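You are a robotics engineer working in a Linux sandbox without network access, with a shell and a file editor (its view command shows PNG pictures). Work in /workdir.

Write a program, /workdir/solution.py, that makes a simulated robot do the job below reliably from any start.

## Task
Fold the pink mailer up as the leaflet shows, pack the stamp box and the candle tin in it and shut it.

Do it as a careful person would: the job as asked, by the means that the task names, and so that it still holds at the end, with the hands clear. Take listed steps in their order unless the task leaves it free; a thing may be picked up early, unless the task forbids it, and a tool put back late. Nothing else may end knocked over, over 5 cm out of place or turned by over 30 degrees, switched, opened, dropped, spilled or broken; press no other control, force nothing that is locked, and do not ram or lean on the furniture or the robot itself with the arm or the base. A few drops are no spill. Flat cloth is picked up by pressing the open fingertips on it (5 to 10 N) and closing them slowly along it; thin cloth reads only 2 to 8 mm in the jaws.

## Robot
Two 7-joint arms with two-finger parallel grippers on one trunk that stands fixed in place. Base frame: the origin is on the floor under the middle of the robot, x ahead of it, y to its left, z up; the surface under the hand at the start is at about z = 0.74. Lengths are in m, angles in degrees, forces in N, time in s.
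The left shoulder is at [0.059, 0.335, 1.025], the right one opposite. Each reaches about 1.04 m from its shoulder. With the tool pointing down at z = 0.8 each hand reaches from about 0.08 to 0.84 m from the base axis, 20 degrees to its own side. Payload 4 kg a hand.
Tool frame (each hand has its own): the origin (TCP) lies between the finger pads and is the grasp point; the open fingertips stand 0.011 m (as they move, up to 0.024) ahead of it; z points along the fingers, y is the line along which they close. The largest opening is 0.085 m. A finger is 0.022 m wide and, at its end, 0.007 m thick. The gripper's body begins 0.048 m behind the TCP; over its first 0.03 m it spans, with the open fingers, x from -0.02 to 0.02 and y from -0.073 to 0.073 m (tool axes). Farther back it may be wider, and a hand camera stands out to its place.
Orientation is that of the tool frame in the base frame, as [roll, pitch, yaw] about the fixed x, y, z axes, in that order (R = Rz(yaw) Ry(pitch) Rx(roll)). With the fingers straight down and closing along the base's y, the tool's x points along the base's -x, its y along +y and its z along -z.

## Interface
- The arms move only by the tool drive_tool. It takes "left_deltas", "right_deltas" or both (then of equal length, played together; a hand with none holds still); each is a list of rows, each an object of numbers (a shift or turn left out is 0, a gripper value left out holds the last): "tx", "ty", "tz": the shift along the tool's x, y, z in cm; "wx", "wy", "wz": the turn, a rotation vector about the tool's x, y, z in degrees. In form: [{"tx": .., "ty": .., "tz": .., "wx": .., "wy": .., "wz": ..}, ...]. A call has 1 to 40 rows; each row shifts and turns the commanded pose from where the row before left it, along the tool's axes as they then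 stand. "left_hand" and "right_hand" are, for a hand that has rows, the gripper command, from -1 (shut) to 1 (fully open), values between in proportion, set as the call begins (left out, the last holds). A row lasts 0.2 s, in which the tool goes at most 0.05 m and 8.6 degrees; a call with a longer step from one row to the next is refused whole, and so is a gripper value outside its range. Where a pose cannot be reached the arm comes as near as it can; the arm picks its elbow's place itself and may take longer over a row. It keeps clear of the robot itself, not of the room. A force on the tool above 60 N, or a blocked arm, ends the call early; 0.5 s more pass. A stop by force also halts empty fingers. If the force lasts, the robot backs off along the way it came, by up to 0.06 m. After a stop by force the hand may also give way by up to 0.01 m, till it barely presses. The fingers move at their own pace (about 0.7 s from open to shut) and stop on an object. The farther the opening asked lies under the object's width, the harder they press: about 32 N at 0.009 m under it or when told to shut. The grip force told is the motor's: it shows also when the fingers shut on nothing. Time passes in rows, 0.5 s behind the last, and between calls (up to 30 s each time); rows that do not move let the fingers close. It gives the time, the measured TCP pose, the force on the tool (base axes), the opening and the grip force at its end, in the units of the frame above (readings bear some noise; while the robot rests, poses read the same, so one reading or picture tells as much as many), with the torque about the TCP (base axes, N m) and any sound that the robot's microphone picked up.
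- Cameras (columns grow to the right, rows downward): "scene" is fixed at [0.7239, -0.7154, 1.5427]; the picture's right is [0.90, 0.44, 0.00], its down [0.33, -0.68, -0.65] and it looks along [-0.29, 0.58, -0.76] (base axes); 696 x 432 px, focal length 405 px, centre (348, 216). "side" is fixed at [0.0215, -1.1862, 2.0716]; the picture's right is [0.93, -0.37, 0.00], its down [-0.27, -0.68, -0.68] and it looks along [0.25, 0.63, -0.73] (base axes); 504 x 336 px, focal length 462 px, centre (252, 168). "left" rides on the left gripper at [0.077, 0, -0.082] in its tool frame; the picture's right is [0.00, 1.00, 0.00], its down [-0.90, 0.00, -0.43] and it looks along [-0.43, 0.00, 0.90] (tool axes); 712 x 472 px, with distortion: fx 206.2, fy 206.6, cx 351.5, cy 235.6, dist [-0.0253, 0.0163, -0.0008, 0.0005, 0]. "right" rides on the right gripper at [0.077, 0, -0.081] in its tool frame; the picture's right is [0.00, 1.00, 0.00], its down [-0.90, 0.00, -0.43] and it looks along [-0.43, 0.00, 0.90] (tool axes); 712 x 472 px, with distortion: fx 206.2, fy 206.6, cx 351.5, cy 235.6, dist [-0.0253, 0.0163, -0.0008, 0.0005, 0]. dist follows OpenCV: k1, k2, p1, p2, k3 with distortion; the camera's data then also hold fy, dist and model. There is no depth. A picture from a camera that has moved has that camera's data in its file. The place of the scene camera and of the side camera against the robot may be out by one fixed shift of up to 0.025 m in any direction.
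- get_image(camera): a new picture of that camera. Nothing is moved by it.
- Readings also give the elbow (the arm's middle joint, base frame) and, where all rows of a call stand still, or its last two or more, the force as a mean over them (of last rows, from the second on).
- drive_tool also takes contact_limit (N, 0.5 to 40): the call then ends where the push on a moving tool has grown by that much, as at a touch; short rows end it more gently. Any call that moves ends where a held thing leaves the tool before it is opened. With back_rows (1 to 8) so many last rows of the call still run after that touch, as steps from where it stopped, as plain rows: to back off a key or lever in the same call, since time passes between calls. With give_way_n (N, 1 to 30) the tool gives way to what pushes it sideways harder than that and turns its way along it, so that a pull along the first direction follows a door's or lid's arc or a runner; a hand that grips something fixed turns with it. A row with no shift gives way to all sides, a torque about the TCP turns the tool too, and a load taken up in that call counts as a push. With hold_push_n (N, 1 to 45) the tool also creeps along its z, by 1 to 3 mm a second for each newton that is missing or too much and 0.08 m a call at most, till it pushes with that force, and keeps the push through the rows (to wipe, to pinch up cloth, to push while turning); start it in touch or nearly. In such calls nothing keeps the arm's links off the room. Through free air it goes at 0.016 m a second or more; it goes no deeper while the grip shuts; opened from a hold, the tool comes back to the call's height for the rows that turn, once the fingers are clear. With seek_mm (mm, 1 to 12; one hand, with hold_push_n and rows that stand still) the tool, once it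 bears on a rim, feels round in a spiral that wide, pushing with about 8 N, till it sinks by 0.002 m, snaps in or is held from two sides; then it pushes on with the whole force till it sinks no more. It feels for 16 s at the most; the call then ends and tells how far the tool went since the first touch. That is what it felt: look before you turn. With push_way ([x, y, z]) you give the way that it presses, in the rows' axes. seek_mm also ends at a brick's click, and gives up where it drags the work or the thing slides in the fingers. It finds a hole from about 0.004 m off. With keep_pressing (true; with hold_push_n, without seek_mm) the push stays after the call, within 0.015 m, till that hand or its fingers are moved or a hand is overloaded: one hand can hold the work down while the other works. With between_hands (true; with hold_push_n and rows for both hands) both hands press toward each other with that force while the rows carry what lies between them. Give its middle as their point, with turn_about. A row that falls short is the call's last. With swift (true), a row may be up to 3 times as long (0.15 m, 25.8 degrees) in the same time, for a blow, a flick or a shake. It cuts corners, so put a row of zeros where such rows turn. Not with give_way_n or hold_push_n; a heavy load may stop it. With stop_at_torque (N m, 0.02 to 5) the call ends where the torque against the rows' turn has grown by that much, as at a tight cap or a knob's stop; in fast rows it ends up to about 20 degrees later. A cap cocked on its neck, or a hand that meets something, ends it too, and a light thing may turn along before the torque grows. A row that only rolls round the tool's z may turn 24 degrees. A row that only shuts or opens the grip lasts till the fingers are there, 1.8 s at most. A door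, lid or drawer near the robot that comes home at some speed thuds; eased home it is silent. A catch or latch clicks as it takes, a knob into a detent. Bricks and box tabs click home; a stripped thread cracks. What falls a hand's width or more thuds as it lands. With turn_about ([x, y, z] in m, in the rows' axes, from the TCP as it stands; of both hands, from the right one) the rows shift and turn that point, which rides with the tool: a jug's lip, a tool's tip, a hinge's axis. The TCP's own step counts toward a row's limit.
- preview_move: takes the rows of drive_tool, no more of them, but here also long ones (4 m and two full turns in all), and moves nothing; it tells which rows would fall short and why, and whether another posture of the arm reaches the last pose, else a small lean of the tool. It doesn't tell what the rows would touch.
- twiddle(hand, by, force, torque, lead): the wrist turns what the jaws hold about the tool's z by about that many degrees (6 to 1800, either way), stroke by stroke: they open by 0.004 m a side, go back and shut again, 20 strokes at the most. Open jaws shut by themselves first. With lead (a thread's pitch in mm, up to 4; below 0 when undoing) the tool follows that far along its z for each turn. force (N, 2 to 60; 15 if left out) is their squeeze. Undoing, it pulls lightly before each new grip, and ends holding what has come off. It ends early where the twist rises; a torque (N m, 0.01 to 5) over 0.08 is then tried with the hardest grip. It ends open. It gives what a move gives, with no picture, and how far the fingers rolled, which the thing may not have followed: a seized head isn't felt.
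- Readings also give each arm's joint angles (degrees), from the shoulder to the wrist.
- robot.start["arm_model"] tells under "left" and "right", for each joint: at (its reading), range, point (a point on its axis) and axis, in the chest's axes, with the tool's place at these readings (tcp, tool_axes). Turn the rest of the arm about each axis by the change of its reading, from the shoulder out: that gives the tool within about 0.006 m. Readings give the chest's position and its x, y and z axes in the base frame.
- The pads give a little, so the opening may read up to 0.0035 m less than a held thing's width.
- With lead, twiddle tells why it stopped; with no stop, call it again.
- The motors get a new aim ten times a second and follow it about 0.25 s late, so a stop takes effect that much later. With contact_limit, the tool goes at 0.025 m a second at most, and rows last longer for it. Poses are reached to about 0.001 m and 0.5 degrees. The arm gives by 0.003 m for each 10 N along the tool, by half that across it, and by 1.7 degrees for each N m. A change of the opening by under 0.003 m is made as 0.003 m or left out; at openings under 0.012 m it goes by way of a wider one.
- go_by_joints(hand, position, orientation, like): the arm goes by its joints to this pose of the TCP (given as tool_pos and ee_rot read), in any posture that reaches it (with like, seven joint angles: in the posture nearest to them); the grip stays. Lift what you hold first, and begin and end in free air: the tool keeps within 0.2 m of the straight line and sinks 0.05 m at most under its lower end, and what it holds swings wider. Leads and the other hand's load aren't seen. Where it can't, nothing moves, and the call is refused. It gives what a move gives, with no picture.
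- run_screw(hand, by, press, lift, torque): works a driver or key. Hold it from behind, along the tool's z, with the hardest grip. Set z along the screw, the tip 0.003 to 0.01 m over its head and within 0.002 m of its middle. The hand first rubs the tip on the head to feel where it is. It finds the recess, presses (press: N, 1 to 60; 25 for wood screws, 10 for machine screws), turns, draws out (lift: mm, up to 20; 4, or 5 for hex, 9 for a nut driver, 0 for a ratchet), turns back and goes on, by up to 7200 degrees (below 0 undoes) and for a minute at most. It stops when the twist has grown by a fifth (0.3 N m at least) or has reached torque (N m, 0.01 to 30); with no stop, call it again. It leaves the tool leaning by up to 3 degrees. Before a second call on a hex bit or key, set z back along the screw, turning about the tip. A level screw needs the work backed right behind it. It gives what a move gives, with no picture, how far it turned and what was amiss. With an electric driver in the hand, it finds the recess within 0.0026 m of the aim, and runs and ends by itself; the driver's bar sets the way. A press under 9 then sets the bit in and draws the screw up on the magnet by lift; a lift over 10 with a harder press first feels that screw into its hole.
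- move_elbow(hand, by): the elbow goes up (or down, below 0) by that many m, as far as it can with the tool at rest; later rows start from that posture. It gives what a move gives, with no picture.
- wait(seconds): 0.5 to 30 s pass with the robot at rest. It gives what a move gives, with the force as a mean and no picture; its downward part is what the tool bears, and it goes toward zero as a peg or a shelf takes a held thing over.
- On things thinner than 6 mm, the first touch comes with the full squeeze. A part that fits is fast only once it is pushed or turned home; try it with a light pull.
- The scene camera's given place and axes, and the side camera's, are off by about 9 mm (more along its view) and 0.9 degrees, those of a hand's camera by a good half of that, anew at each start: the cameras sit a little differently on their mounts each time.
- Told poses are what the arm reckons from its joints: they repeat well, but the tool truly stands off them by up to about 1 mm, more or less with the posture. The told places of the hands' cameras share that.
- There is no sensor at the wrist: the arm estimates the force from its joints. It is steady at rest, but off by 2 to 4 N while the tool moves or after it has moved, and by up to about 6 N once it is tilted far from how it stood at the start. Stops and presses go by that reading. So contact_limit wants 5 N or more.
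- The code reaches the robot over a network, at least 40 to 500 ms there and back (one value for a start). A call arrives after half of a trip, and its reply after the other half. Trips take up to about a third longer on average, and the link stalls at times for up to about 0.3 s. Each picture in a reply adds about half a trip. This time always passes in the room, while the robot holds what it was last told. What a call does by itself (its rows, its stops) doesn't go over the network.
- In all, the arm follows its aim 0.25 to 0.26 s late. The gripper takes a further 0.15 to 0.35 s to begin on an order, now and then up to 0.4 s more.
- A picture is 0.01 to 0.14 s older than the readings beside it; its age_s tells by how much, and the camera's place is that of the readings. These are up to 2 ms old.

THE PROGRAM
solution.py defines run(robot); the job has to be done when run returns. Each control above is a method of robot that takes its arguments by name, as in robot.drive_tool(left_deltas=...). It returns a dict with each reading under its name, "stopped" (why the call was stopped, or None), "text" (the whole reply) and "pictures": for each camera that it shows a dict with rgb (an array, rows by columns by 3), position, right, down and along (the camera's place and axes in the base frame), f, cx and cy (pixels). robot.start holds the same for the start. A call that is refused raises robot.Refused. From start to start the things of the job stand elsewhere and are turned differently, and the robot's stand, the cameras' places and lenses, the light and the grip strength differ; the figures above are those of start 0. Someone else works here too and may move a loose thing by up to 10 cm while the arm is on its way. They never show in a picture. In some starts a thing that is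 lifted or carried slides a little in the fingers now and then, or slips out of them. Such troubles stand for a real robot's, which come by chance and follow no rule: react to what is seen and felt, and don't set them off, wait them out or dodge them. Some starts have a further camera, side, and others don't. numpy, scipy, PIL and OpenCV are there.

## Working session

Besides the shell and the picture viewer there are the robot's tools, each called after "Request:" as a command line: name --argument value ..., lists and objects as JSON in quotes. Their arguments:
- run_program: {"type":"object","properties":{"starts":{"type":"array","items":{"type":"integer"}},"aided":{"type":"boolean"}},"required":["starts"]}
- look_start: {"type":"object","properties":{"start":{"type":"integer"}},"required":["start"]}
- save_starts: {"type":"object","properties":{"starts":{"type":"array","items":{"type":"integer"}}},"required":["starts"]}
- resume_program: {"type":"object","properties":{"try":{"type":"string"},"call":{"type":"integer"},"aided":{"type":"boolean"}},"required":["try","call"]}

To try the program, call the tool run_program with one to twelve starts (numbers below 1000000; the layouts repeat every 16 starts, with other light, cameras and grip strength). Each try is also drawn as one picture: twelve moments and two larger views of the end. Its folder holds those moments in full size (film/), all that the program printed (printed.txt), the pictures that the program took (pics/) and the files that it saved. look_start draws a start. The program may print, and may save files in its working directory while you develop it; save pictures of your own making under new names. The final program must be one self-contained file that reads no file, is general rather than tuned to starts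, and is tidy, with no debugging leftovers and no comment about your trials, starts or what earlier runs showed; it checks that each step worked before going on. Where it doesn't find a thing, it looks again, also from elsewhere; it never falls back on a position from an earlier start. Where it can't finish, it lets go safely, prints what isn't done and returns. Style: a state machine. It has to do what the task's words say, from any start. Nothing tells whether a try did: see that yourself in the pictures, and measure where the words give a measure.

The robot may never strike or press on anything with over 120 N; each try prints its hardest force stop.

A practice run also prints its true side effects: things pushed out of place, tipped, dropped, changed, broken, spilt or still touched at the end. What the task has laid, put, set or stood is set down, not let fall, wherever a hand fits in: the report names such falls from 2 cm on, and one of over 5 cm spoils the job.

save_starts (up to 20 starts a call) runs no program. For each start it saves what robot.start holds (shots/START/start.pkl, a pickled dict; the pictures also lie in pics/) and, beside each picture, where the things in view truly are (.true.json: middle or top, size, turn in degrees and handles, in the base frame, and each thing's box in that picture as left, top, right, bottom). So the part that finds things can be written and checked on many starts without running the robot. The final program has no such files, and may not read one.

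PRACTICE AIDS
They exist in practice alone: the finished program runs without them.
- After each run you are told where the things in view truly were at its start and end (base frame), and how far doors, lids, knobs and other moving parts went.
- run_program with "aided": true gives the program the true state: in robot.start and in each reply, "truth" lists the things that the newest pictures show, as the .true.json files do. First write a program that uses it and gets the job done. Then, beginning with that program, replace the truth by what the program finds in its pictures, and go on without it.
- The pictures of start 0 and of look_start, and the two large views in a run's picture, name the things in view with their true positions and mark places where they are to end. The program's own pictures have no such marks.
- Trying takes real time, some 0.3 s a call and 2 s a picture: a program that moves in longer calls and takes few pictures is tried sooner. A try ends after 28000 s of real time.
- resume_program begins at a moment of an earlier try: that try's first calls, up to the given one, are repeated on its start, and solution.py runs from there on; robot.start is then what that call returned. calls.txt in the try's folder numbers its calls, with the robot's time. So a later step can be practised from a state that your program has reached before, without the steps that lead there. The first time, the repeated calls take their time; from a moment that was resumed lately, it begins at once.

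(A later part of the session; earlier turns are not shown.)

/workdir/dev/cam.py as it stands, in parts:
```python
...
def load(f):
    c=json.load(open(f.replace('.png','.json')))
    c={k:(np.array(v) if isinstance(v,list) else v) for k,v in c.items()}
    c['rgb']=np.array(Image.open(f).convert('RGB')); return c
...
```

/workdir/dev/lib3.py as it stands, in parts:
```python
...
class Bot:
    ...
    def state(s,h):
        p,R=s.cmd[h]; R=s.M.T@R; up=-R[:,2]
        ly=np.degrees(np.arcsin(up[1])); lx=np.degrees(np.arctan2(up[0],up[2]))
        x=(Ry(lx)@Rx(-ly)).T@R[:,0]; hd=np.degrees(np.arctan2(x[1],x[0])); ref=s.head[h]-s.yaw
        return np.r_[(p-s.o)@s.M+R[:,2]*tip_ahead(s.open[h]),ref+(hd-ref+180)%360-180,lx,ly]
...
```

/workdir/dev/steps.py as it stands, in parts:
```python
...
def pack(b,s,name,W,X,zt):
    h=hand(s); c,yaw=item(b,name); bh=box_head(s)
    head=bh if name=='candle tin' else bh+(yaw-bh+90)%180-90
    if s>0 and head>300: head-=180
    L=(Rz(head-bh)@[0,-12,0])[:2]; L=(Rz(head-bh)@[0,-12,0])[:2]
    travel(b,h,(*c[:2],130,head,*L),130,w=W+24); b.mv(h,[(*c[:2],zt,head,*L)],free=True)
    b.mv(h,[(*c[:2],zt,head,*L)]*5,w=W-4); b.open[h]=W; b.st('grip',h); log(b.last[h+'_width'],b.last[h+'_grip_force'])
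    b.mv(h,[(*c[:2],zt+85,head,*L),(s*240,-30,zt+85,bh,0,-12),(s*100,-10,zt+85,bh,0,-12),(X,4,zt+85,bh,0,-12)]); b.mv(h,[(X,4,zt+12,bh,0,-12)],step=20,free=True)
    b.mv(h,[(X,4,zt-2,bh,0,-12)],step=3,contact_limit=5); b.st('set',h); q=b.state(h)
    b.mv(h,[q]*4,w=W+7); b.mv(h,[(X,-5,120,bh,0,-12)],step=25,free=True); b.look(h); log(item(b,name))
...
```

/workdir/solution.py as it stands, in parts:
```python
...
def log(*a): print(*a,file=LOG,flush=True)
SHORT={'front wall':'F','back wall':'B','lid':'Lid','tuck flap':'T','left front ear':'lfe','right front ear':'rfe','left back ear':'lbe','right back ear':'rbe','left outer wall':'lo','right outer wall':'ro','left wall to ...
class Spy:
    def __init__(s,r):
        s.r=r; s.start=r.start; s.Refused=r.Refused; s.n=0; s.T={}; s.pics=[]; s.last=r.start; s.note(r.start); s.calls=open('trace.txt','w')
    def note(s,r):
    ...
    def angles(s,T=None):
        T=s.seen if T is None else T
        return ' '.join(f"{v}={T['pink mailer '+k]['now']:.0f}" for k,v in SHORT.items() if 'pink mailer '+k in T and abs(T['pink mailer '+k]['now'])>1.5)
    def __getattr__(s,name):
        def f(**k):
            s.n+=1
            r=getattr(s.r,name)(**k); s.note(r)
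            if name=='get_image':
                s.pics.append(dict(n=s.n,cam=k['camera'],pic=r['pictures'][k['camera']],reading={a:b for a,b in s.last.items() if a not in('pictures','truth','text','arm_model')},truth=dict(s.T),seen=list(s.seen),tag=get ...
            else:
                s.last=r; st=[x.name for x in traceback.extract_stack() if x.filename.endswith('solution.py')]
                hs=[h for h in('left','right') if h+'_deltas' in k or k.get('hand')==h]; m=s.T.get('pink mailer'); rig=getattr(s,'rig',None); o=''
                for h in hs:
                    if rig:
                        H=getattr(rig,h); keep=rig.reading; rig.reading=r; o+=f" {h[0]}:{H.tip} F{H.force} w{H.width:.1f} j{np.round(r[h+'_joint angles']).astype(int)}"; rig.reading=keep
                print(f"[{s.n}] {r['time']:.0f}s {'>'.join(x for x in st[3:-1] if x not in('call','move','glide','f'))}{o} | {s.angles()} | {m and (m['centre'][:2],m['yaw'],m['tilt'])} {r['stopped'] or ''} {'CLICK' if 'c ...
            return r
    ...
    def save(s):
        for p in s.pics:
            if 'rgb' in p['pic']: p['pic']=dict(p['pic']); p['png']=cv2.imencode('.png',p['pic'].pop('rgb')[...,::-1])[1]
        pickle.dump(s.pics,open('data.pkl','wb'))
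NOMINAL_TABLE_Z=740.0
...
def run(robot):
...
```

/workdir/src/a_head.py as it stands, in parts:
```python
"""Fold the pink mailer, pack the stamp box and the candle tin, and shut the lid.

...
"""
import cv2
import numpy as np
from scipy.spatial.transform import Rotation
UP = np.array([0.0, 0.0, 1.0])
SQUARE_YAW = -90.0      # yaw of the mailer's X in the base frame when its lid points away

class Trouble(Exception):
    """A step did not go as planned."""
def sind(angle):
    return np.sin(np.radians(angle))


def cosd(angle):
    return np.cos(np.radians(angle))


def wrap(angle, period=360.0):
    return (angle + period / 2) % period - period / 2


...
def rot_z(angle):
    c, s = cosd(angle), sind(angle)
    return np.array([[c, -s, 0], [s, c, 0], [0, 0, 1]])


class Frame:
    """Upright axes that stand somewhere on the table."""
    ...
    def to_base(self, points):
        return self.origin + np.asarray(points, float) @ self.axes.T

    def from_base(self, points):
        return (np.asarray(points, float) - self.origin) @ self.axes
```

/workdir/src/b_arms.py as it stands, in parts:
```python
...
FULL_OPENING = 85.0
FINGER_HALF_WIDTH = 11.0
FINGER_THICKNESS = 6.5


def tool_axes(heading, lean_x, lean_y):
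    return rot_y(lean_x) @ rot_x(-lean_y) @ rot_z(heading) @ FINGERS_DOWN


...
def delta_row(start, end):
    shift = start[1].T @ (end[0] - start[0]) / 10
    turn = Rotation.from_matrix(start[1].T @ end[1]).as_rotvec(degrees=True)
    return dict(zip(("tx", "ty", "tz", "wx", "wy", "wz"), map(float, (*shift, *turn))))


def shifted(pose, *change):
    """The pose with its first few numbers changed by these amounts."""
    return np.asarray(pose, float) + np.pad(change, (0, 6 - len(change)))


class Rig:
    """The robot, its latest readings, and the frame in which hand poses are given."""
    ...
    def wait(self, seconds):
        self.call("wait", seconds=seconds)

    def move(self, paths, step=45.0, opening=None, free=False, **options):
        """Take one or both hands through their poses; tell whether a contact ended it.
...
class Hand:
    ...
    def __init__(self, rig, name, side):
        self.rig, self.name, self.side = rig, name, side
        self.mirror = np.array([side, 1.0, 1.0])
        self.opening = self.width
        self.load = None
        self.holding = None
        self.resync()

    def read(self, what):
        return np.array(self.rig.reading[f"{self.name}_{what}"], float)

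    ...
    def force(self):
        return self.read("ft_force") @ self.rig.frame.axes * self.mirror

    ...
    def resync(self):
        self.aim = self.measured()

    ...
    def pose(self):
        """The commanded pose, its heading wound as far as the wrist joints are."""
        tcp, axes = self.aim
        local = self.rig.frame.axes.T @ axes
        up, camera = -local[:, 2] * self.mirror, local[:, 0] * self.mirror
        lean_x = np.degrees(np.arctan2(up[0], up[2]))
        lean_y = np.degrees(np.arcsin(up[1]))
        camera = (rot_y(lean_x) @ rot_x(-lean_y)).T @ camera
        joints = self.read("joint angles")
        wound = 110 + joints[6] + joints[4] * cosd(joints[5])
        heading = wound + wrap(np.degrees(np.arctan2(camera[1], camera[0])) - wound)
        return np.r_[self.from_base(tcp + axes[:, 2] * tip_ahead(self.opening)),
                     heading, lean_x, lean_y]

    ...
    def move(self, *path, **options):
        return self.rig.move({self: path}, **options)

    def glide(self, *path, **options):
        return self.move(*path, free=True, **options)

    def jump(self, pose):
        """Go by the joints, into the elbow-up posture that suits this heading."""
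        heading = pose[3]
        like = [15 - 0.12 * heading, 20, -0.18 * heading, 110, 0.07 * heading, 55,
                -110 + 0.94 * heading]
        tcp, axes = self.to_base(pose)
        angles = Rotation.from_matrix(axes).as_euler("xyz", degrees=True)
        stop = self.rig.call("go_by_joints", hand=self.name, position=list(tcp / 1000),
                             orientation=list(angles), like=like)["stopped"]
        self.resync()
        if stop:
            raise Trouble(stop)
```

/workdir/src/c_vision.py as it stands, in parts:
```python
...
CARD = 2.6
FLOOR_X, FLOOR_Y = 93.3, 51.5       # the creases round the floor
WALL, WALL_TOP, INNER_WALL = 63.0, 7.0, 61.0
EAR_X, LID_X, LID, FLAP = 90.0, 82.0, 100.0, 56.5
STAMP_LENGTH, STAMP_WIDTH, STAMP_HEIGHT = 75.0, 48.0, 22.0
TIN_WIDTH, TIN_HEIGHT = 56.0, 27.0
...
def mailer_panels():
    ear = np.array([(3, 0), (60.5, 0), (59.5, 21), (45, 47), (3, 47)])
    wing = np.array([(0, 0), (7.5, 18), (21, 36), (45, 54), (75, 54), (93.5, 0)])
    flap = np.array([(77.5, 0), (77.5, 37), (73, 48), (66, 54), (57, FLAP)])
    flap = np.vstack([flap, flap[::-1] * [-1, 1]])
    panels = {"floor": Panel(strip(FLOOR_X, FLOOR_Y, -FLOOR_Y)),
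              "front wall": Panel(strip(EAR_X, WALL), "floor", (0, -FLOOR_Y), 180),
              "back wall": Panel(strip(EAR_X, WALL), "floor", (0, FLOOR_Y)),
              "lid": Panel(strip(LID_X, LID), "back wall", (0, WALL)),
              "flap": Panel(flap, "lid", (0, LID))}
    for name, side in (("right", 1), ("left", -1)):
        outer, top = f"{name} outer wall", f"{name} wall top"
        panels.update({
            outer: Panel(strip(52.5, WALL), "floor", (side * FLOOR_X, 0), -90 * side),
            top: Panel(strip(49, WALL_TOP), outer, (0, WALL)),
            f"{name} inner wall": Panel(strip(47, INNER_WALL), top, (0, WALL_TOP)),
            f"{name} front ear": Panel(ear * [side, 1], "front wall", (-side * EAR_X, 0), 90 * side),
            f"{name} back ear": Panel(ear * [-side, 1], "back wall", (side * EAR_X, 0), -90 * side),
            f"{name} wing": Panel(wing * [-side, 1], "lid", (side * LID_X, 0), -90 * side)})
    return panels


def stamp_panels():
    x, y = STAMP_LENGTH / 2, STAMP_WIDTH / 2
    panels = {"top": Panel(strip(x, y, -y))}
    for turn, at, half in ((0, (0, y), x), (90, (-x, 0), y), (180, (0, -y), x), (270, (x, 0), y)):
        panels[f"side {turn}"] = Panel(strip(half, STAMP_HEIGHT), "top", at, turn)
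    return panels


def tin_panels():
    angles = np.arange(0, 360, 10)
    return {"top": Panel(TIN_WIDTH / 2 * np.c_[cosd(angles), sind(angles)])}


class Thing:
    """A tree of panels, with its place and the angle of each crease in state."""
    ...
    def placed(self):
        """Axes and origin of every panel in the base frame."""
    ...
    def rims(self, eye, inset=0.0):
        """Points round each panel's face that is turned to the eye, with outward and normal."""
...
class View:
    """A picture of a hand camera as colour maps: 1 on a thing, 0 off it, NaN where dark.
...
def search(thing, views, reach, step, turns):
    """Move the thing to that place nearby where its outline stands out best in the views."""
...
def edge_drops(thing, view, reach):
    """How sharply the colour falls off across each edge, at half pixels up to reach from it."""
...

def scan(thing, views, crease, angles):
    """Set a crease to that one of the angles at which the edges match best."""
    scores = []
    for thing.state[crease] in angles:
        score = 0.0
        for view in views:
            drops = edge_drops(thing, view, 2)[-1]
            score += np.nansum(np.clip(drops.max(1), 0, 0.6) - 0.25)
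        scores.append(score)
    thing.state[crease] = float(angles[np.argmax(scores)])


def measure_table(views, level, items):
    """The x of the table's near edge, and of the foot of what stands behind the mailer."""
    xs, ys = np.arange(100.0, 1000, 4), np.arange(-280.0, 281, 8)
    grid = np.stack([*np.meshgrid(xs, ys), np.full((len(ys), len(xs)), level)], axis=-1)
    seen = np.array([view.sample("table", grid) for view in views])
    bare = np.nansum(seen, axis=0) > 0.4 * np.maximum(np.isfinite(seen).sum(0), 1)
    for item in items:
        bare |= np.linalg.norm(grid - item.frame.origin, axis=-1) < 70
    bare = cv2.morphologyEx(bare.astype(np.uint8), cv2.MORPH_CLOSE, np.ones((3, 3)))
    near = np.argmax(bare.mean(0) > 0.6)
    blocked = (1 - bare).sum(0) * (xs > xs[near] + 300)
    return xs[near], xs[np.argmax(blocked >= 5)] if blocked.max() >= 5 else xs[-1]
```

View /workdir/dev/m.png

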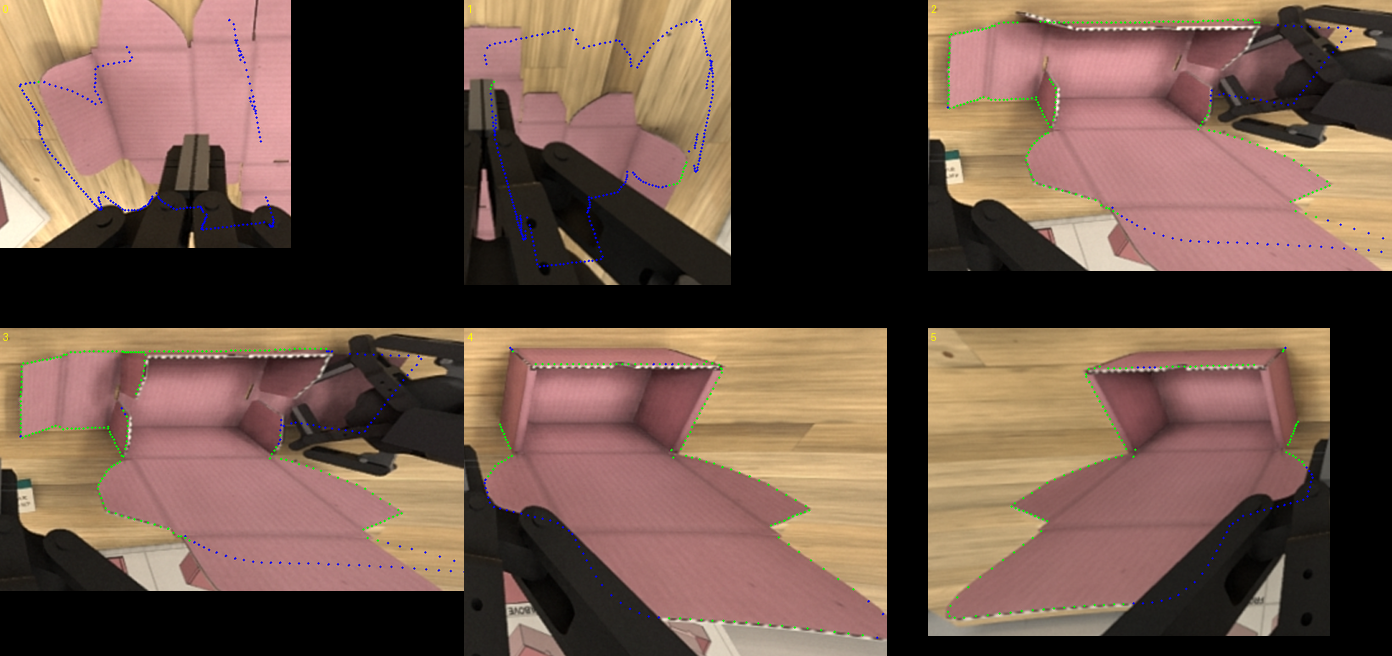

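```bash
cd /workdir; grep -A1 "\] grip" runs/034_start7/log.txt | cut -c1-160; grep "\] set" runs/034_start7/log.txt | cut -c1-100; python3 - <<'E'
p='src/a_head.py'; s=open(p).read()
s=s.replace('''import cv2
import numpy''','''from collections import namedtuple
from functools import partial

import cv2
import numpy''').replace('''SQUARE_YAW = -90.0 ''','''NOMINAL_TABLE_Z = 740.0
SQUARE_YAW = -90.0 ''')
open(p,'w').write(s)
p='src/b_arms.py'; s=open(p).read()
s=s.replace('''    return dict(zip(("tx", "ty", "tz", "wx", "wy", "wz"), map(float, (*shift, *turn))))''','''    return dict(zip(("tx", "ty", "tz", "wx", "wy", "wz"), np.r_[shift, turn].round(6).tolist()))''')
s=s.replace('''        self.holding = None
''','''        self.holding = False
''')
s=s.replace('''    def jump(self, pose):''','''    def stay(self, rows=4, **options):
        self.move(*[self.pose()] * rows, **options)

    def grip(self, opening):
        self.stay(5, opening=opening)

    def rise(self, height):
        if self.pose()[2] < height - 5:
            self.glide(shifted(self.pose(), 0, 0, height - self.pose()[2]))

    def touch_down(self, lowest, limit=6, step=2.0):
        """Sink until something is felt; tell whether it was."""
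        pose = self.pose()
        return self.move(shifted(pose, 0, 0, lowest - pose[2]), step=step, contact_limit=limit)

    def pushing(self, force, direction=-UP):
        """The options with which a move keeps up this push."""
        way = self.aim[1].T @ self.rig.frame.axes @ (self.mirror * direction)
        return dict(hold_push_n=force, push_way=way.tolist())

    def yield_to(self, force, **options):
        """Move as far as the arm has to for this force on the tool to vanish."""
        pose = self.pose()
        path = [shifted(pose, *(force / ARM_STIFFNESS * share)) for share in (0.4, 0.7, 1, 1)]
        self.move(*path, **options)

    def relax(self):
        for _ in range(3):
            if np.linalg.norm(self.force) < 5:
                break
            self.yield_to(0.75 * self.force)
        self.resync()

    def jump(self, pose):''')
s=s.replace('''FINGER_THICKNESS = 6.5
''','''FINGER_THICKNESS = 6.5
ARM_STIFFNESS = 1.9     # N per mm
''')
open(p,'w').write(s)
E
cat > src/d_job.py <<'E'
# ---------------------------------------------------------------------------- the job

SURVEY_POSES = ((330, 450, 280, 0, 0, 0), (170, 430, 250, 0, 25, 0), (130, 400, 250, 90, 0, 0),
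                (220, 450, 200, 180, 0, 0), (130, 560, 250, 270, 0, -15))
HOME = (250, -40, 250)              # where a hand may turn, clear of the upright lid
SIDE_LOOKS = ((150, -30, 200, 0, 20, 0), (230, -70, 300, 0, 15, 0))
FRONT_LOOKS = ((190, -50, 210, 270, 0, 0), (170, -30, 320, 270, 0, 0))
ROBOT_CLEARANCE = 165.0             # card must not come nearer to the robot than this x
ITEM_CLEARANCE = 385.0              # items nearer to the middle line than this are put aside
MID_CARD = CARD / 2

# Where the finger stands while it folds an ear, for the back (1) and the front (-1):
# the ear's angle, the finger's distance from the crease, its leans and its heading.
EAR_TRACKS = {1: ((-34, 39, 38, 14, -15), (0, 39, 38, 14, -15), (30, 38, 39, 6, -15),
                  (60, 37, 37, -6, -20), (90, 36, 30, -14, -30), (120, 36, 20, -18, -40),
                  (140, 36, 13, -19, -45), (165, 36, 8, -20, -45)),
              -1: ((-40, 37, 8, -18, 270), (0, 37, 10, -18, 270), (30, 37, 18, -15, 270),
                   (60, 36, 27, -12, 270), (90, 36, 32, -8, 270), (120, 36, 33, -3, 270),
                   (140, 36, 33, 3, 270), (165, 36, 33, 8, 270))}


class Section:
    """Poses in an upright plane across a crease; r runs outward from the floor's middle."""

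    def __init__(self, outward, offset, heading):
        self.outward = np.array([*outward, 0.0])
        self.offset = np.array([*offset, 0.0])
        self.heading = heading

    def at(self, r, z, lean=0.0, face=0.0):
        """The pose that brings the finger face this far outward of the tips' middle to (r, z)."""
        tip = self.offset + self.outward * (r - face * cosd(lean)) + UP * (z + face * sind(lean))
        return np.r_[tip, self.heading, self.outward[:2] * lean]


def behind_wall(section, angle, lean=0.0, gap=0.0):
    """The closed fingers against the outside of the front or the back wall."""
    radius, out = WALL - 11, MID_CARD + gap
    return section.at(FLOOR_Y + radius * cosd(angle) + out * sind(angle),
                      MID_CARD + radius * sind(angle) - out * cosd(angle), lean, -FINGER_HALF_WIDTH)


def behind_ear(end, angle):
    """The closed fingers low against the outside of an ear."""
    angles, *columns = np.transpose(EAR_TRACKS[end])
    radius, lean_x, lean_y, heading = (np.interp(angle, angles, column) for column in columns)
    normal = np.array([sind(angle), end * cosd(angle), 0]) @ tool_axes(heading, lean_x, lean_y)
    gap = MID_CARD + np.abs(normal[:2]) @ (FINGER_HALF_WIDTH, FINGER_THICKNESS)
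    bearing = angle - np.degrees(np.arcsin(gap / radius))
    return np.array([EAR_X + radius * cosd(bearing), end * (FLOOR_Y - radius * sind(bearing)), 12,
                     heading, lean_x, lean_y])


def on_lid(angle, radius):
    """Y and Z of a point on the outside of the lid, while the back wall stands."""
    return np.array([FLOOR_Y + 0.5 - radius * sind(angle) + MID_CARD * cosd(angle),
                     WALL + MID_CARD + radius * cosd(angle) + MID_CARD * sind(angle)])


def astride_lid(lid, flap, tilt, opening):
    """One open finger on the lid and the other on the flap, which it keeps tucked under."""
    def direction(angle):
        return np.array([cosd(angle), sind(angle)])

    crease = on_lid(lid, LID) - MID_CARD * direction(lid)
    span = opening * direction(tilt) - MID_CARD * (direction(lid) - direction(lid + flap))
    _, along = np.linalg.solve(np.c_[direction(lid - 90), -direction(lid + flap + 90)], span)
    front = crease + along * direction(lid + flap + 90) + MID_CARD * direction(lid + flap)
    return np.r_[0, front + direction(tilt) * opening / 2, 0, 0, -tilt]


def rear_finger_on_lid(lid, tilt, opening):
    middle = on_lid(lid, 66) - opening / 2 * np.array([cosd(tilt), sind(tilt)])
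    return np.r_[0, middle, 0, 0, -tilt]


class Job:
    """What is known of the scene, and the moves of the job."""

    def __init__(self, robot):
        self.rig = Rig(robot)
        self.right, self.left = self.hands = self.rig.hands
        self.mounts = {hand: dict.fromkeys(range(6), 0.0) for hand in self.hands}
        self.mailer = Thing("mailer", mailer_panels(), "pink", MID_CARD, CARD)
        self.stamp = Thing("stamp box", stamp_panels(), "pale", STAMP_HEIGHT, creases=-90.0)
        self.tin = Thing("candle tin", tin_panels(), "pale", TIN_HEIGHT)
        self.locked = set()
        self.table_edge = self.obstacle = None

    # ------------------------------------------------------------------------ looking

    def view(self, hand):
        picture = self.rig.robot.get_image(camera=hand.name)["pictures"][hand.name]
        return View(picture, self.mounts[hand])

    def survey(self):
        """Find everything, and learn from the flat blank how the two cameras are mounted."""
        mailer = self.mailer
        self.rig.frame = Frame(0, 0, NOMINAL_TABLE_Z, SQUARE_YAW)
        views = [self.view(hand) for hand in self.hands]
        self.rig.move({hand: [hand.pose()] for hand in self.hands}, opening=0)
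        for pose in SURVEY_POSES:
            for hand in self.hands:
                hand.jump(pose)
                views.append(self.view(hand))
                if pose[3] != 270:
                    continue
        mailer.state.update(x=500.0, y=0.0, z=NOMINAL_TABLE_Z, yaw=0.0)
        search(mailer, views[:2] + views[4:8], 240, 12, np.arange(-180, 180, 6))
        place = dict(x=50, y=50, yaw=20)
        fit(mailer, views, place, (14, 10, 8))
        matched, in_sight = fit(mailer, views, dict(place, z=10), (12, 10, 6, 4, 3, 3),
                                self.mounts.values())
        if matched < max(500, 0.8 * in_sight):
            for mount in self.mounts.values():
                mount.update(dict.fromkeys(mount, 0.0))
            raise Trouble("the flat mailer was not found")
        for item in (self.stamp, self.tin):
            item.state.update(x=500.0, y=0.0, z=mailer["z"])
            if not self.locate_item(item, views, 680):
                raise Trouble(f"the {item.name} was not found")
        self.table_edge, self.obstacle = measure_table(views, mailer["z"], (self.stamp, self.tin))
        self.face_mailer()

    def face_mailer(self):
        """Give hand poses in the mailer's axes, or square to the robot while it lies askew."""
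        mailer = self.mailer
        mailer.state["yaw"] = SQUARE_YAW + wrap(mailer["yaw"] - SQUARE_YAW)
        askew = abs(mailer["yaw"] - SQUARE_YAW) > 20
        self.rig.frame = Frame(mailer["x"], mailer["y"], mailer["z"],
                               SQUARE_YAW if askew else mailer["yaw"])

    def locate_mailer(self, views, creases):
        mailer = self.mailer
        spreads = {crease: 6 for crease in mailer.creases if crease not in self.locked}
        spreads.update(x=20, y=20, yaw=8)
        expected = dict(mailer.state)
        for far in (False, True):
            if far:
                search(mailer, views, 140, 7, np.arange(-45, 46, 5))
            for reaches in ((10, 6, 4), (6, 4, 3, 3)):
                for crease in creases:
                    scan(mailer, views, crease, expected[crease])
                matched, in_sight = fit(mailer, views, spreads, reaches)
            if matched > max(50, 0.68 * in_sight):
                self.face_mailer()
                return True
            mailer.state.update(expected)
        return False

    def look(self, *creases):
        """Find the mailer with the free hands; the named creases may stand at any angle."""
        views = []
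        for attempt in range(2):
            for hand in self.hands:
                if not hand.holding:
                    looks = SIDE_LOOKS if hand.pose()[3] < 135 else FRONT_LOOKS
                    self.home(hand, looks[attempt][3])
                    hand.glide(looks[attempt], opening=0)
                    views.append(self.view(hand))
            if self.locate_mailer(views, creases):
                return
        raise Trouble("the mailer is not seen where it should be")

    def locate_item(self, item, views, reach):
        """Look for an item this far round its last place."""
        last = dict(item.state)
        is_round = item is self.tin
        search(item, views, reach, 4 if reach < 50 else 8, [0] if is_round else np.arange(-90, 90, 15))
        spreads = dict(x=20, y=20) if is_round else dict(x=20, y=20, yaw=15)
        matched, in_sight = fit(item, views, spreads, (6, 4, 3, 3))
        found = matched > max(15, 0.55 * in_sight)
        if not found:
            item.state.update(last)
        return found

    def find_item(self, hand, item):
        """Look down on an item's last place, then from higher up and from all sides."""
        x, y, _ = hand.from_base(item.frame.origin)
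        self.home(hand, 270)
        if x > 190:
            hand.glide((x, y + 25, 250, 270, 0, 0), (x, y + 25, 130, 270, 0, 0), opening=0)
            if self.locate_item(item, [self.view(hand)], 140):
                return
        views = []
        for pose in ((40, -45, 250, 270, 0, 0), (330, 0, 280, 270, 0, 0), (330, 0, 280, 0, 0, 0)):
            self.home(hand, pose[3])
            hand.glide(pose, opening=0)
            views.append(self.view(hand))
        if not self.locate_item(item, views, 400):
            raise Trouble(f"the {item.name} is not in sight")

    # ------------------------------------------------------------------------ holding

    def home(self, hand, heading):
        """Draw a hand back from the mailer and turn its camera to this heading."""
        if abs(hand.pose()[3] - heading) < 2 and hand.pose()[2] > 190 and hand.read("joint angles")[5] > 0:
            return
        hand.rise(200)
        hand.glide((*HOME, hand.pose()[3], 0, 0))
        hand.jump((*HOME, heading, 0, 0))

    def hold(self, hand, pose, force, opening=0, pull=(0, 0)):
        """Pin the mailer to the table.  pull takes up in advance what the other hand will push."""
        if hand.holding:
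            if np.abs(hand.tip[:2] - pose[:2]).max() < 8 and hand.force[2] > 0.6 * force:
                return
            self.let_go(hand)
        self.home(hand, pose[3])
        hand.glide(shifted(pose, 0, 0, 200 - pose[2]), shifted(pose, 0, 0, 50), opening=opening)
        if hand.touch_down(pose[2] + 12, 8, 5):
            raise Trouble("something lies where the mailer is to be held")
        hand.glide(shifted(pose, 0, 0, 10))
        free = hand.force
        hand.touch_down(pose[2] - 5)
        hand.holding = True
        hand.stay(**hand.pushing(force), keep_pressing=True)
        for _ in range(3):
            rest = (hand.force - free)[:2] + pull
            if np.linalg.norm(rest) < 2.5:
                break
            hand.yield_to(rest, **hand.pushing(force), keep_pressing=True)
        self.look()
        if np.abs(hand.tip[:2] - pose[:2]).max() > 8:
            raise Trouble("the mailer moved before it was held")

    def hold_outer_wall(self, hand):
        self.hold(hand, (150, 0, 4, 0, 25, 0), HOLD_N, opening=HOLD_W)

    def hold_side(self, hand):
        """Pinch a finished side wall and press it down a little."""
        if hand.holding:
            return
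        self.home(hand, 270)
        hand.glide((90, -37, 200, 270, 0, -25), (90, -37, 110, 270, 0, -25), opening=28)
        hand.glide((90, -15, 38, 270, 0, -25), step=25)
        hand.holding = True
        hand.grip(0)
        if not 6 < hand.width < 14:
            raise Trouble(f"the {hand.name} hand missed the side wall")
        hand.stay(**hand.pushing(12), keep_pressing=True)
        self.look()

    def let_go(self, hand):
        """Ease off, open the fingers if they pinch, and draw back along them."""
        hand.relax()
        hand.holding = False
        if hand.opening < 20 and hand.width > 1:
            hand.grip(28)
        _, _, _, heading, lean_x, lean_y = pose = hand.pose()
        back = -tool_axes(heading, lean_x, lean_y)[:, 2]
        hand.glide(shifted(pose, *(UP * 20)), shifted(pose, *(UP * 20 + back * 70)), step=25)

    def let_go_of_mailer(self):
        for hand in self.hands:
            if hand.holding:
                self.let_go(hand)

    # ------------------------------------------------------------------------ making room

    def pick(self, hand, item, width):
        """Grip an item from above; gives the pose in which it is held."""
        self.find_item(hand, item)
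        for _ in range(3):
            x, y, _ = hand.from_base(item.frame.origin)
            turn = 0 if item is self.tin else hand.side * (item["yaw"] - self.rig.frame.yaw) - 270
            turn = (turn + 155) % 180 - 155 if item is self.stamp else 0
            pose = np.r_[x, y, item.level / 2, 270 + turn, 12 * sind(turn), -12 * cosd(turn)]
            hand.glide(shifted(pose, 0, 0, 120), shifted(pose, 0, 0, 50), opening=FULL_OPENING)
            if not self.locate_item(item, [self.view(hand)], 24):
                self.find_item(hand, item)
            elif np.abs(hand.from_base(item.frame.origin)[:2] - pose[:2]).max() < 5:
                break
        else:
            raise Trouble(f"the {item.name} does not stay in its place")
        pose[:2] = hand.from_base(item.frame.origin)[:2]
        hand.glide(shifted(pose, 0, 0, 30), opening=width + 24)
        if hand.touch_down(pose[2], 8, 5):
            raise Trouble(f"the fingers came down on the {item.name}")
        hand.grip(width - 4)
        hand.opening = width
        if hand.read("grip_force") < 8:
            raise Trouble(f"the {item.name} was missed")
        hand.load = item
        return pose

    def set_down(self, hand, lowest, room):
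        """Lower the load till it stands, open the fingers by room and lift them off."""
        item = hand.load
        hand.touch_down(lowest, 5, 3)
        item.state["x"], item.state["y"], _ = self.rig.frame.to_base(hand.tip * hand.mirror)
        hand.load = None
        hand.grip(hand.opening + room)
        hand.glide(shifted(hand.pose(), 0, -9, 110), step=25)

    def is_aside(self, item):
        return abs(item["y"]) > ITEM_CLEARANCE

    def put_aside(self, item, width):
        """Move an item out of the way of the blank and of the hands."""
        if self.is_aside(item):
            return
        hand = self.right if item["y"] < self.mailer["y"] else self.left
        pose = self.pick(hand, item, width)
        x = np.clip(item["x"], self.table_edge + 90, self.obstacle - 120)
        spot = hand.from_base((x, -hand.side * (ITEM_CLEARANCE + 35), item["z"]))
        hand.move(shifted(pose, 0, 0, 12), np.r_[spot[:2], pose[2] + 12, pose[3:]], step=25)
        self.set_down(hand, pose[2] - 8, 20)
        self.find_item(hand, item)

    def is_at(self, x, y, slack=1.0):
        mailer = self.mailer
        return (abs(mailer["x"] - x) < 8 * slack and abs(mailer["y"] - y) < 20 * slack
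                and abs(mailer["yaw"] - SQUARE_YAW) < 2.5 * slack)

    def free_span(self, turn):
        """Between which x the floor's middle may lie while the blank is turned by this much."""
        mailer = self.mailer
        rim = next(mailer.rims(mailer.frame.origin + UP * 500)) - mailer.frame.origin
        reach = np.array([rim @ rot_z(angle)[0] for angle in np.linspace(0, turn, 8)])
        return ROBOT_CLEARANCE - reach.min(), self.obstacle - 12 - reach.max()

    def drag(self, x, y):
        """One stroke with both hands pressed on the blank, towards lying square at (x, y)."""
        mailer, frame = self.mailer, self.rig.frame
        skew = mailer["yaw"] - SQUARE_YAW
        turn = np.clip(-skew, -50, 50)
        nearest, farthest = self.free_span(turn)
        if abs(skew) > 8:
            x = min(max(x, nearest, self.table_edge + 125), farthest - 10)
            if mailer["x"] > farthest:
                turn = 0.0
        bearing = np.clip(skew, -25, 25)
        pivot, radius = ((0, 0, 0), 142) if bearing == skew else ((0, 15, 0), 108)
        pivot = mailer.frame.to_base(pivot) - mailer.frame.origin
        shift = np.array([x - mailer["x"], y - mailer["y"], 0])

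        def pose(hand, share, height):
            share *= 1.15       # the card lags behind the fingers
            spoke = rot_z(SQUARE_YAW + bearing)[:, 0] * hand.side * radius
            point = mailer.frame.origin + shift * share + rot_z(turn * share) @ (pivot + spoke)
            heading = hand.side * (SQUARE_YAW + bearing + turn * share - frame.yaw)
            return np.r_[hand.from_base(point)[:2], height, heading,
                         22 * cosd(heading), 22 * sind(heading)]

        for hand in self.hands:
            self.home(hand, 0)
        self.rig.move({hand: [pose(hand, 0, 190), pose(hand, 0, 45)] for hand in self.hands},
                      opening=0, free=True)
        if self.rig.move({hand: [pose(hand, 0, 12)] for hand in self.hands}, 5, contact_limit=8):
            raise Trouble("something lies where the blank is to be pressed")
        self.rig.move({hand: [hand.pose()] * 4 for hand in self.hands}, hold_push_n=12)
        paths = {hand: [pose(hand, share, hand.tip[2]) for share in np.linspace(0.2, 1, 5)]
                 for hand in self.hands}
        self.rig.move(paths, 8, hold_push_n=12)
        self.rig.move({hand: [shifted(hand.pose(), 0, 0, 100)] for hand in self.hands}, free=True)
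        mailer.state.update(x=x, y=y, yaw=mailer["yaw"] + turn)

    def station(self, name):
        """Where the mailer has to lie so that the hands reach it and find table beside it."""
        edge, far = self.table_edge, self.obstacle
        return {"front": (min(edge + 160, far - 285), 0.0),
                "lid": (max(min(far - 360, 405), edge + 50), -40.0),
                "box": (np.clip(490, edge + 70, far - 190), 0.0)}[name]

    def bring_to(self, name, slack=1.0):
        for _ in range(8):
            if self.is_at(*self.station(name), slack):
                return
            self.let_go_of_mailer()
            self.drag(*self.station(name))
            self.look()
            slack = 1.0
        raise Trouble("the blank does not follow the fingers")

    # ------------------------------------------------------------------------ folding

    def lift_edge(self, hand, section, crease, length, force, top):
        """Raise a flat panel by pushing the side of the closed fingers against its cut edge."""
        def at(r, z):
            return section.at(r, z, -2, -FINGER_HALF_WIDTH)

        self.home(hand, section.heading)
        start = crease + length + 7
        hand.glide(at(start, 200), at(start, 80), opening=0)
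        hand.glide(at(start, 7), step=25)
        hand.touch_down(-7)
        table = hand.tip[2]
        hand.move(at(crease + length - 2, table - 1), step=5)
        hand.stay(**hand.pushing(force, -section.outward))
        pivot = hand.tip @ section.outward - FINGER_HALF_WIDTH - length

        def arc(angle, gap=0, below=0):
            return at(pivot + (length + gap) * cosd(angle), table + (length + gap) * sind(angle) - below)

        hand.move(*map(arc, (4, 8, 12, 16, 20, 25)), step=5, **hand.pushing(force, -section.outward))
        hand.move(arc(35, 1), arc(45, 3, 1), arc(55, 5, 4), arc(70, 6, 15), arc(top, 6, 21), step=8)
        hand.glide(arc(60, 6, 15), arc(35, 20), arc(35, 20, -50), step=15)

    def lift_front_wall(self):
        self.bring_to("front", 1.5)
        self.hold(self.left, (20, 30, 6, 0, 30, 10), 40, pull=(0, -7))
        self.lift_edge(self.right, Section((0, -1), (-22, 0), 270), FLOOR_Y, WALL, 16, 84)
        self.let_go_of_mailer()
        self.expect({"front wall": 43})

    def lift_inner_wall(self, hand):
        self.bring_to("front", 3)
        self.hold(self.rig.other(hand), (-118, -22, 6, 0, 30, 0), 35, pull=(-6, 0))
        crease = FLOOR_X + WALL + WALL_TOP
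        self.lift_edge(hand, Section((1, 0), (0, -22), 0), crease, INNER_WALL, 14, 80)
        self.let_go_of_mailer()
        self.expect({f"{hand.name} inner wall": 35})

    def lift_flap(self):
        self.bring_to("lid", 1.5)
        self.hold(self.left, (0, 135, 6, 0, 25, -15), 40, pull=(0, 7))
        self.lift_edge(self.right, Section((0, 1), (10, 0), 90), FLOOR_Y + WALL + LID, FLAP, 16, 84)
        self.let_go_of_mailer()
        self.expect({"flap": 45})

    def expect(self, angles):
        """Look how far the creases that were just worked on have come."""
        self.mailer.state.update({crease: float(angle) for crease, angle in angles.items()})
        self.look(*angles)

    def pinch_upright(self, hand, section, panel, length, grip_height):
        """Hook a raised end panel with one open finger, stand it up and pinch it."""
        axes, origin = self.mailer.placed()[panel]
        way = axes[:, 1] @ self.rig.frame.axes * hand.mirror
        slope = np.degrees(np.arctan2(way[2], way @ section.outward))
        r, z = hand.from_base(origin) @ section.outward, hand.from_base(origin)[2] - MID_CARD

        def hook(angle, gap, below):
            return section.at(r + (length + gap) * cosd(angle), z + length * sind(angle) - below, 0, 20)

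        self.home(hand, section.heading)
        above = hook(slope, 10, -60)
        hand.glide(shifted(above, 0, 0, max(0, 200 - above[2])), above, opening=40)
        hand.glide(hook(slope, 10, 14), step=25)
        if slope < 60:
            hand.move(hook(slope, -2, 14), hook(60, -1, 16), hook(80, 0, 22), step=8)
        hand.move(section.at(r, z + grip_height), step=10)
        hand.grip(0)
        if hand.width < 0.3:
            raise Trouble(f"the {panel} was missed")

    def raise_back_wall(self):
        """Carry lid and back wall up by the flap and well over, so that they stay up."""
        hand, section = self.right, Section((0, 1), (-20, 0), 0)

        def arc(angle):
            radius = WALL + LID - 1
            return section.at(FLOOR_Y + radius * cosd(angle), MID_CARD + radius * sind(angle) + 29)

        self.bring_to("lid", 2.5)
        self.hold_outer_wall(self.left)
        self.pinch_upright(hand, section, "flap", FLAP, 30)
        angles = (10, 20, 35, 50, 65, 80, 95, 110, 125, 137)
        hand.move(*(arc(angle) for angle in angles if angle > self.mailer["back wall"]), step=14)
        self.rig.wait(3)
        hand.move(*map(arc, (120, 105, 90, 74)), step=20)
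        hand.grip(30)
        hand.glide(shifted(arc(74), 0, 0, 50))
        self.expect({"back wall": 73, "flap": 10})

    def overfold_back_wall(self):
        """Card springs back, so a crease is held far beyond the angle at which it is to rest."""
        hand, section = self.right, Section((0, 1), (-30, 0), 90)

        def push(angle, gap=0):
            return behind_wall(section, angle, np.clip(128 - angle, 0, 38), gap)

        self.hold_outer_wall(self.left)
        self.home(hand, 0)
        behind = push(70, 28)
        beside = shifted(behind, 260)
        hand.glide((230, 90, 240, 0, 0, 0), (230, 100, 110, 90, 0, 20), beside, behind, opening=0)
        hand.move(*map(push, (70, 85, 100, 115, 130, 140, 150, 157)), step=10)
        self.rig.wait(8)
        hand.move(*map(push, (140, 120, 100, 85)), behind, step=14)
        hand.glide(beside, (230, 80, 140, 90, 0, 0))
        self.expect({"back wall": 87})

    def overfold_front_wall(self):
        hand, section = self.right, Section((0, -1), (-30, 0), 270)
        push = partial(behind_wall, section)
        self.bring_to("box", 2)
        self.hold_outer_wall(self.left)
        self.home(hand, 270)
        angle = min(self.mailer["front wall"], 70)
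        start = section.at(FLOOR_Y + WALL * cosd(angle) + 9, WALL * sind(angle) - 11, 0, -FINGER_HALF_WIDTH)
        hand.glide((150, -130, 140, 270, 0, 0), shifted(start, 0, -2, 70), opening=0)
        hand.glide(start, step=25)
        hand.move(*map(push, (70, 90, 110, 120, 130, 140, 150, 157)), step=10)
        self.rig.wait(8)
        hand.move(*map(push, (130, 110, 90, 70)), step=14)
        hand.glide(section.at(90, 110))
        self.expect({"front wall": 89})

    def fold_ear(self, hand, end):
        push = partial(behind_ear, end)
        self.bring_to("box", 3)
        if hand.holding:
            self.let_go(hand)
        self.hold_outer_wall(self.rig.other(hand))
        start = push(EAR_TRACKS[end][0][0])
        self.home(hand, start[3])
        if end > 0:
            hand.glide(shifted(start, 110, -20, 130, 0, -20, -13), shifted(start, 50, 0, 50), opening=0)
        else:
            hand.glide(shifted(start, 60, 0, 130), shifted(start, 0, 0, 40), opening=0)
        hand.glide(start, step=25)
        hand.move(*map(push, (*range(-15, 151, 15), 160)), step=10)
        self.rig.wait(8)
        hand.move(*map(push, (140, 120, 100, 80)), step=14)
        hand.glide(shifted(push(80), 20, 0, 25), shifted(push(80), 100, -10, 130, 0, -20))
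        self.expect({f"{hand.name} {'back' if end > 0 else 'front'} ear": 91})

    def straighten_walls(self):
        """Folding the ears leaves both walls leaning out; push them upright again."""
        hand = self.right

        def at(y, z):
            return (35, y, z, 270, 0, 0)

        if hand.holding:
            self.let_go(hand)
        self.hold_outer_wall(self.left)
        self.home(hand, 270)
        hand.glide(at(-92, 200), at(-92, 110), opening=0)
        hand.glide(at(-92, 48), step=25)
        hand.move(at(-62, 48), step=8)
        self.rig.wait(2)
        hand.glide(at(-85, 48), at(-85, 100), at(0, 250), at(120, 250), at(120, 192))
        hand.move(at(52, 192), step=12)
        self.rig.wait(2)
        hand.glide(at(90, 192), at(90, 250), (180, 0, 250, 270, 0, 0), step=20)
        self.expect({"front wall": 89, "back wall": 88})

    def steady_for_side(self, hand):
        other = self.rig.other(hand)
        if hand.holding:
            self.let_go(hand)
        if f"{other.name} outer wall" in self.locked:
            self.hold_side(other)
        else:
            self.hold_outer_wall(other)

    def raise_side_wall(self, hand):
        section = Section((1, 0), (0, -5), 270)

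        def arc(angle):
            radius = WALL + WALL_TOP - 0.5
            return section.at(FLOOR_X + radius * cosd(angle), MID_CARD + radius * sind(angle) + 33)

        self.steady_for_side(hand)
        self.pinch_upright(hand, section, f"{hand.name} inner wall", INNER_WALL, 34)
        angles = (10, 20, 30, 45, 60, 75, 88)
        hand.move(*(arc(angle) for angle in angles if angle > self.mailer[f"{hand.name} outer wall"]),
                  step=10)
        self.rig.wait(3)
        hand.move(arc(70), arc(50), step=14)
        hand.grip(30)
        hand.glide(shifted(arc(50), 0, 0, 50))
        self.expect({f"{hand.name} outer wall": 46, f"{hand.name} inner wall": 27})

    def roll_side_wall(self, hand):
        """One finger rolls the inner wall over and down while the other backs the outer wall."""
        wide = 46

        def at(x, z, opening=wide):
            return (x + opening / 2, 24, z + 5, 270, 0, -34)

        def over(angle):
            return at(EAR_X + 6.5 - 42 * sind(angle), WALL + 2 + 42 * cosd(angle))

        self.steady_for_side(hand)
        self.home(hand, 270)
        hand.glide(at(195, 170), at(195, 92), opening=wide)
        hand.move(at(160, 96), at(130, 102), at(100, 106), step=14)
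        hand.move(*map(over, (15, 30, 45, 60, 75)), at(97 - wide, 66), step=10)
        hand.move(at(97 - wide, 24), step=8)
        for opening in (34, 22):
            hand.move(*[at(96 - opening, 22, opening)] * 3, opening=opening)
        hand.move(*[at(EAR_X, 20, 0)] * 6, opening=0)
        for _ in range(3):
            hand.stay(12, **hand.pushing(40))
        self.let_go(hand)
        self.expect({f"{hand.name} {part}": 90 for part in ("outer wall", "wall top", "inner wall")})

    # ------------------------------------------------------------------------ packing

    def is_packed(self, item):
        x, y, _ = self.mailer.frame.from_base(item.frame.origin)
        return abs(x) < 65 and abs(y) < 28

    def look_inside(self, hand, item):
        hand.glide((20, -45, 150, 270, 0, 0), opening=0)
        if not self.locate_item(item, [self.view(hand)], 40):
            self.find_item(hand, item)

    def pack(self, item, width, x):
        """Carry an item round the wings and set it on the floor at this X."""
        self.let_go_of_mailer()
        self.look()
        hand = self.right if item["y"] < self.mailer["y"] else self.left
        pose = self.pick(hand, item, width)
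        x *= hand.side

        def at(x, y, above):
            return (x, y, pose[2] + above, 270, 0, -12)

        hand.move(shifted(pose, 0, 0, 15), at(240, -30, 15), at(160, -20, 15), at(150, -15, 85),
                  at(100, -10, 85), at(x, 4, 85), step=30)
        hand.glide(at(x, 4, 70))
        self.set_down(hand, pose[2] - 4, 7)
        self.look_inside(hand, item)

    def shove_stamp_box(self):
        """The open fingers cannot set the box near a wall, so it is pushed there."""
        hand = self.right

        def at(x, z):
            return (x, 4, z, 270, 0, -12)

        self.look()
        self.look_inside(hand, self.stamp)
        start = hand.from_base(self.stamp.frame.origin)[0] - STAMP_WIDTH / 2 - 16
        hand.glide(at(start, 100), opening=0)
        hand.touch_down(12, 8, 5)
        hand.move(at(17, 12), step=8)
        hand.glide(at(11, 12), at(11, 120), step=25)
        self.look()
        self.look_inside(hand, self.stamp)

    # ------------------------------------------------------------------------ shutting

    def fold_flap(self):
        """Pinch the flap from the side and twist it forward."""
        hand = self.right

        def at(angle, x=55):
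            return (x, FLOOR_Y + 1 - 32 * sind(angle), WALL + MID_CARD + LID + 32 * cosd(angle), angle, 90, 0)

        self.hold_side(self.left)
        self.home(hand, 0)
        hand.glide((260, 0, 240, 0, 0, 0), at(0, 200), at(0, 120), opening=30)
        hand.glide(at(0), step=20)
        hand.grip(0)
        hand.move(*map(at, range(0, 126, 25)), *map(at, (100, 80, 65)))
        hand.grip(30)
        hand.glide(at(65, 170), (240, 0, 220, 0, 0, 0))
        self.expect({"flap": 62})

    def fold_wing(self, hand):
        """Sweep a wing round with one finger, then squeeze it against the lid like pliers."""
        wide = 46

        def at(x, y, opening=wide):
            return (x, y + opening / 2, 125, 180, 90, 0)

        def arc(angle):
            return at(LID_X + 40 * cosd(angle) + MID_CARD * sind(angle), FLOOR_Y + 7.5 - 40 * sind(angle))

        if hand.holding:
            self.let_go(hand)
            self.look()
        self.hold_side(self.rig.other(hand))
        self.home(hand, 0)
        hand.glide((260, 0, 240, 0, 0, 0), (200, 52, 200, 0, 90, 0), shifted(at(190, 72), 0, 0, 60),
                   at(190, 72), opening=wide)
        hand.glide(at(120, 72))
        hand.move(*map(arc, range(0, 91, 15)), at(62, 60 - wide), at(48, 57 - wide), step=10)
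        for opening in (30, 18):
            hand.move(*[at(48, 55 - opening, opening)] * 3, opening=opening)
        self.rig.wait(8)
        hand.move(*[at(48, 57 - wide)] * 4, opening=wide)
        hand.glide(at(100, 60 - wide), at(190, 60 - wide), step=20)
        hand.glide((240, -40, 220, 180, 0, 0))
        self.expect({f"{hand.name} wing": 92})

    def shut_lid(self):
        """Bring the lid down with the flap held under, then press it home."""
        hand, wide = self.left, 46
        self.let_go_of_mailer()
        self.look()
        self.hold(self.right, (97, 10, WALL + 3, 0, 22, 0), 30)
        self.home(hand, 0)
        start = astride_lid(0, 110, -20, wide)
        hand.glide((240, 0, 260, 0, 0, 0), shifted(start, 0, 5, 100), shifted(start, 0, 5, 50), opening=wide)
        hand.move(shifted(start, 0, 3, 20), start,
                  *(astride_lid(lid, 112, 0.9 * lid - 20, wide) for lid in (15, 30, 45, 55, 60, 64)), step=8)
        hand.move(*(rear_finger_on_lid(lid, tilt, wide) for lid, tilt in ((66, 25), (72, 10), (80, 0), (90, -8))),
                  step=8)
        self.rig.wait(3)
        hand.glide(shifted(hand.pose(), 0, 0, 70), step=10)
        self.let_go_of_mailer()
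        self.rig.wait(5)
        self.expect({"lid": 89, "flap": 91})

    def recover(self):
        """After trouble: put down what is carried, let go and draw both hands back."""
        for hand in self.hands:
            hand.resync()
            if hand.load and hand.read("grip_force") > 8:
                self.set_down(hand, 0, 7)
            hand.load = None
            if hand.holding or hand.pose()[2] < 190 or hand.width > 0.3:
                self.let_go(hand)


# ---------------------------------------------------------------------------- the state machine

State = namedtuple("State", "goal act reached")
TRIES = 3
HOLD_N, HOLD_W = 30, 66


def states_of(job):
    """The states in their order, each with its move and the check that lets the next begin."""
    mailer, stamp, tin = job.mailer, job.stamp, job.tin
    right, left = job.right, job.left

    def folded(least, *creases):
        return lambda: all(mailer[crease] >= least for crease in creases)

    def latched(hand):
        parts = [f"{hand.name} {part}" for part in ("outer wall", "wall top", "inner wall")]
        if mailer[parts[0]] < 82:
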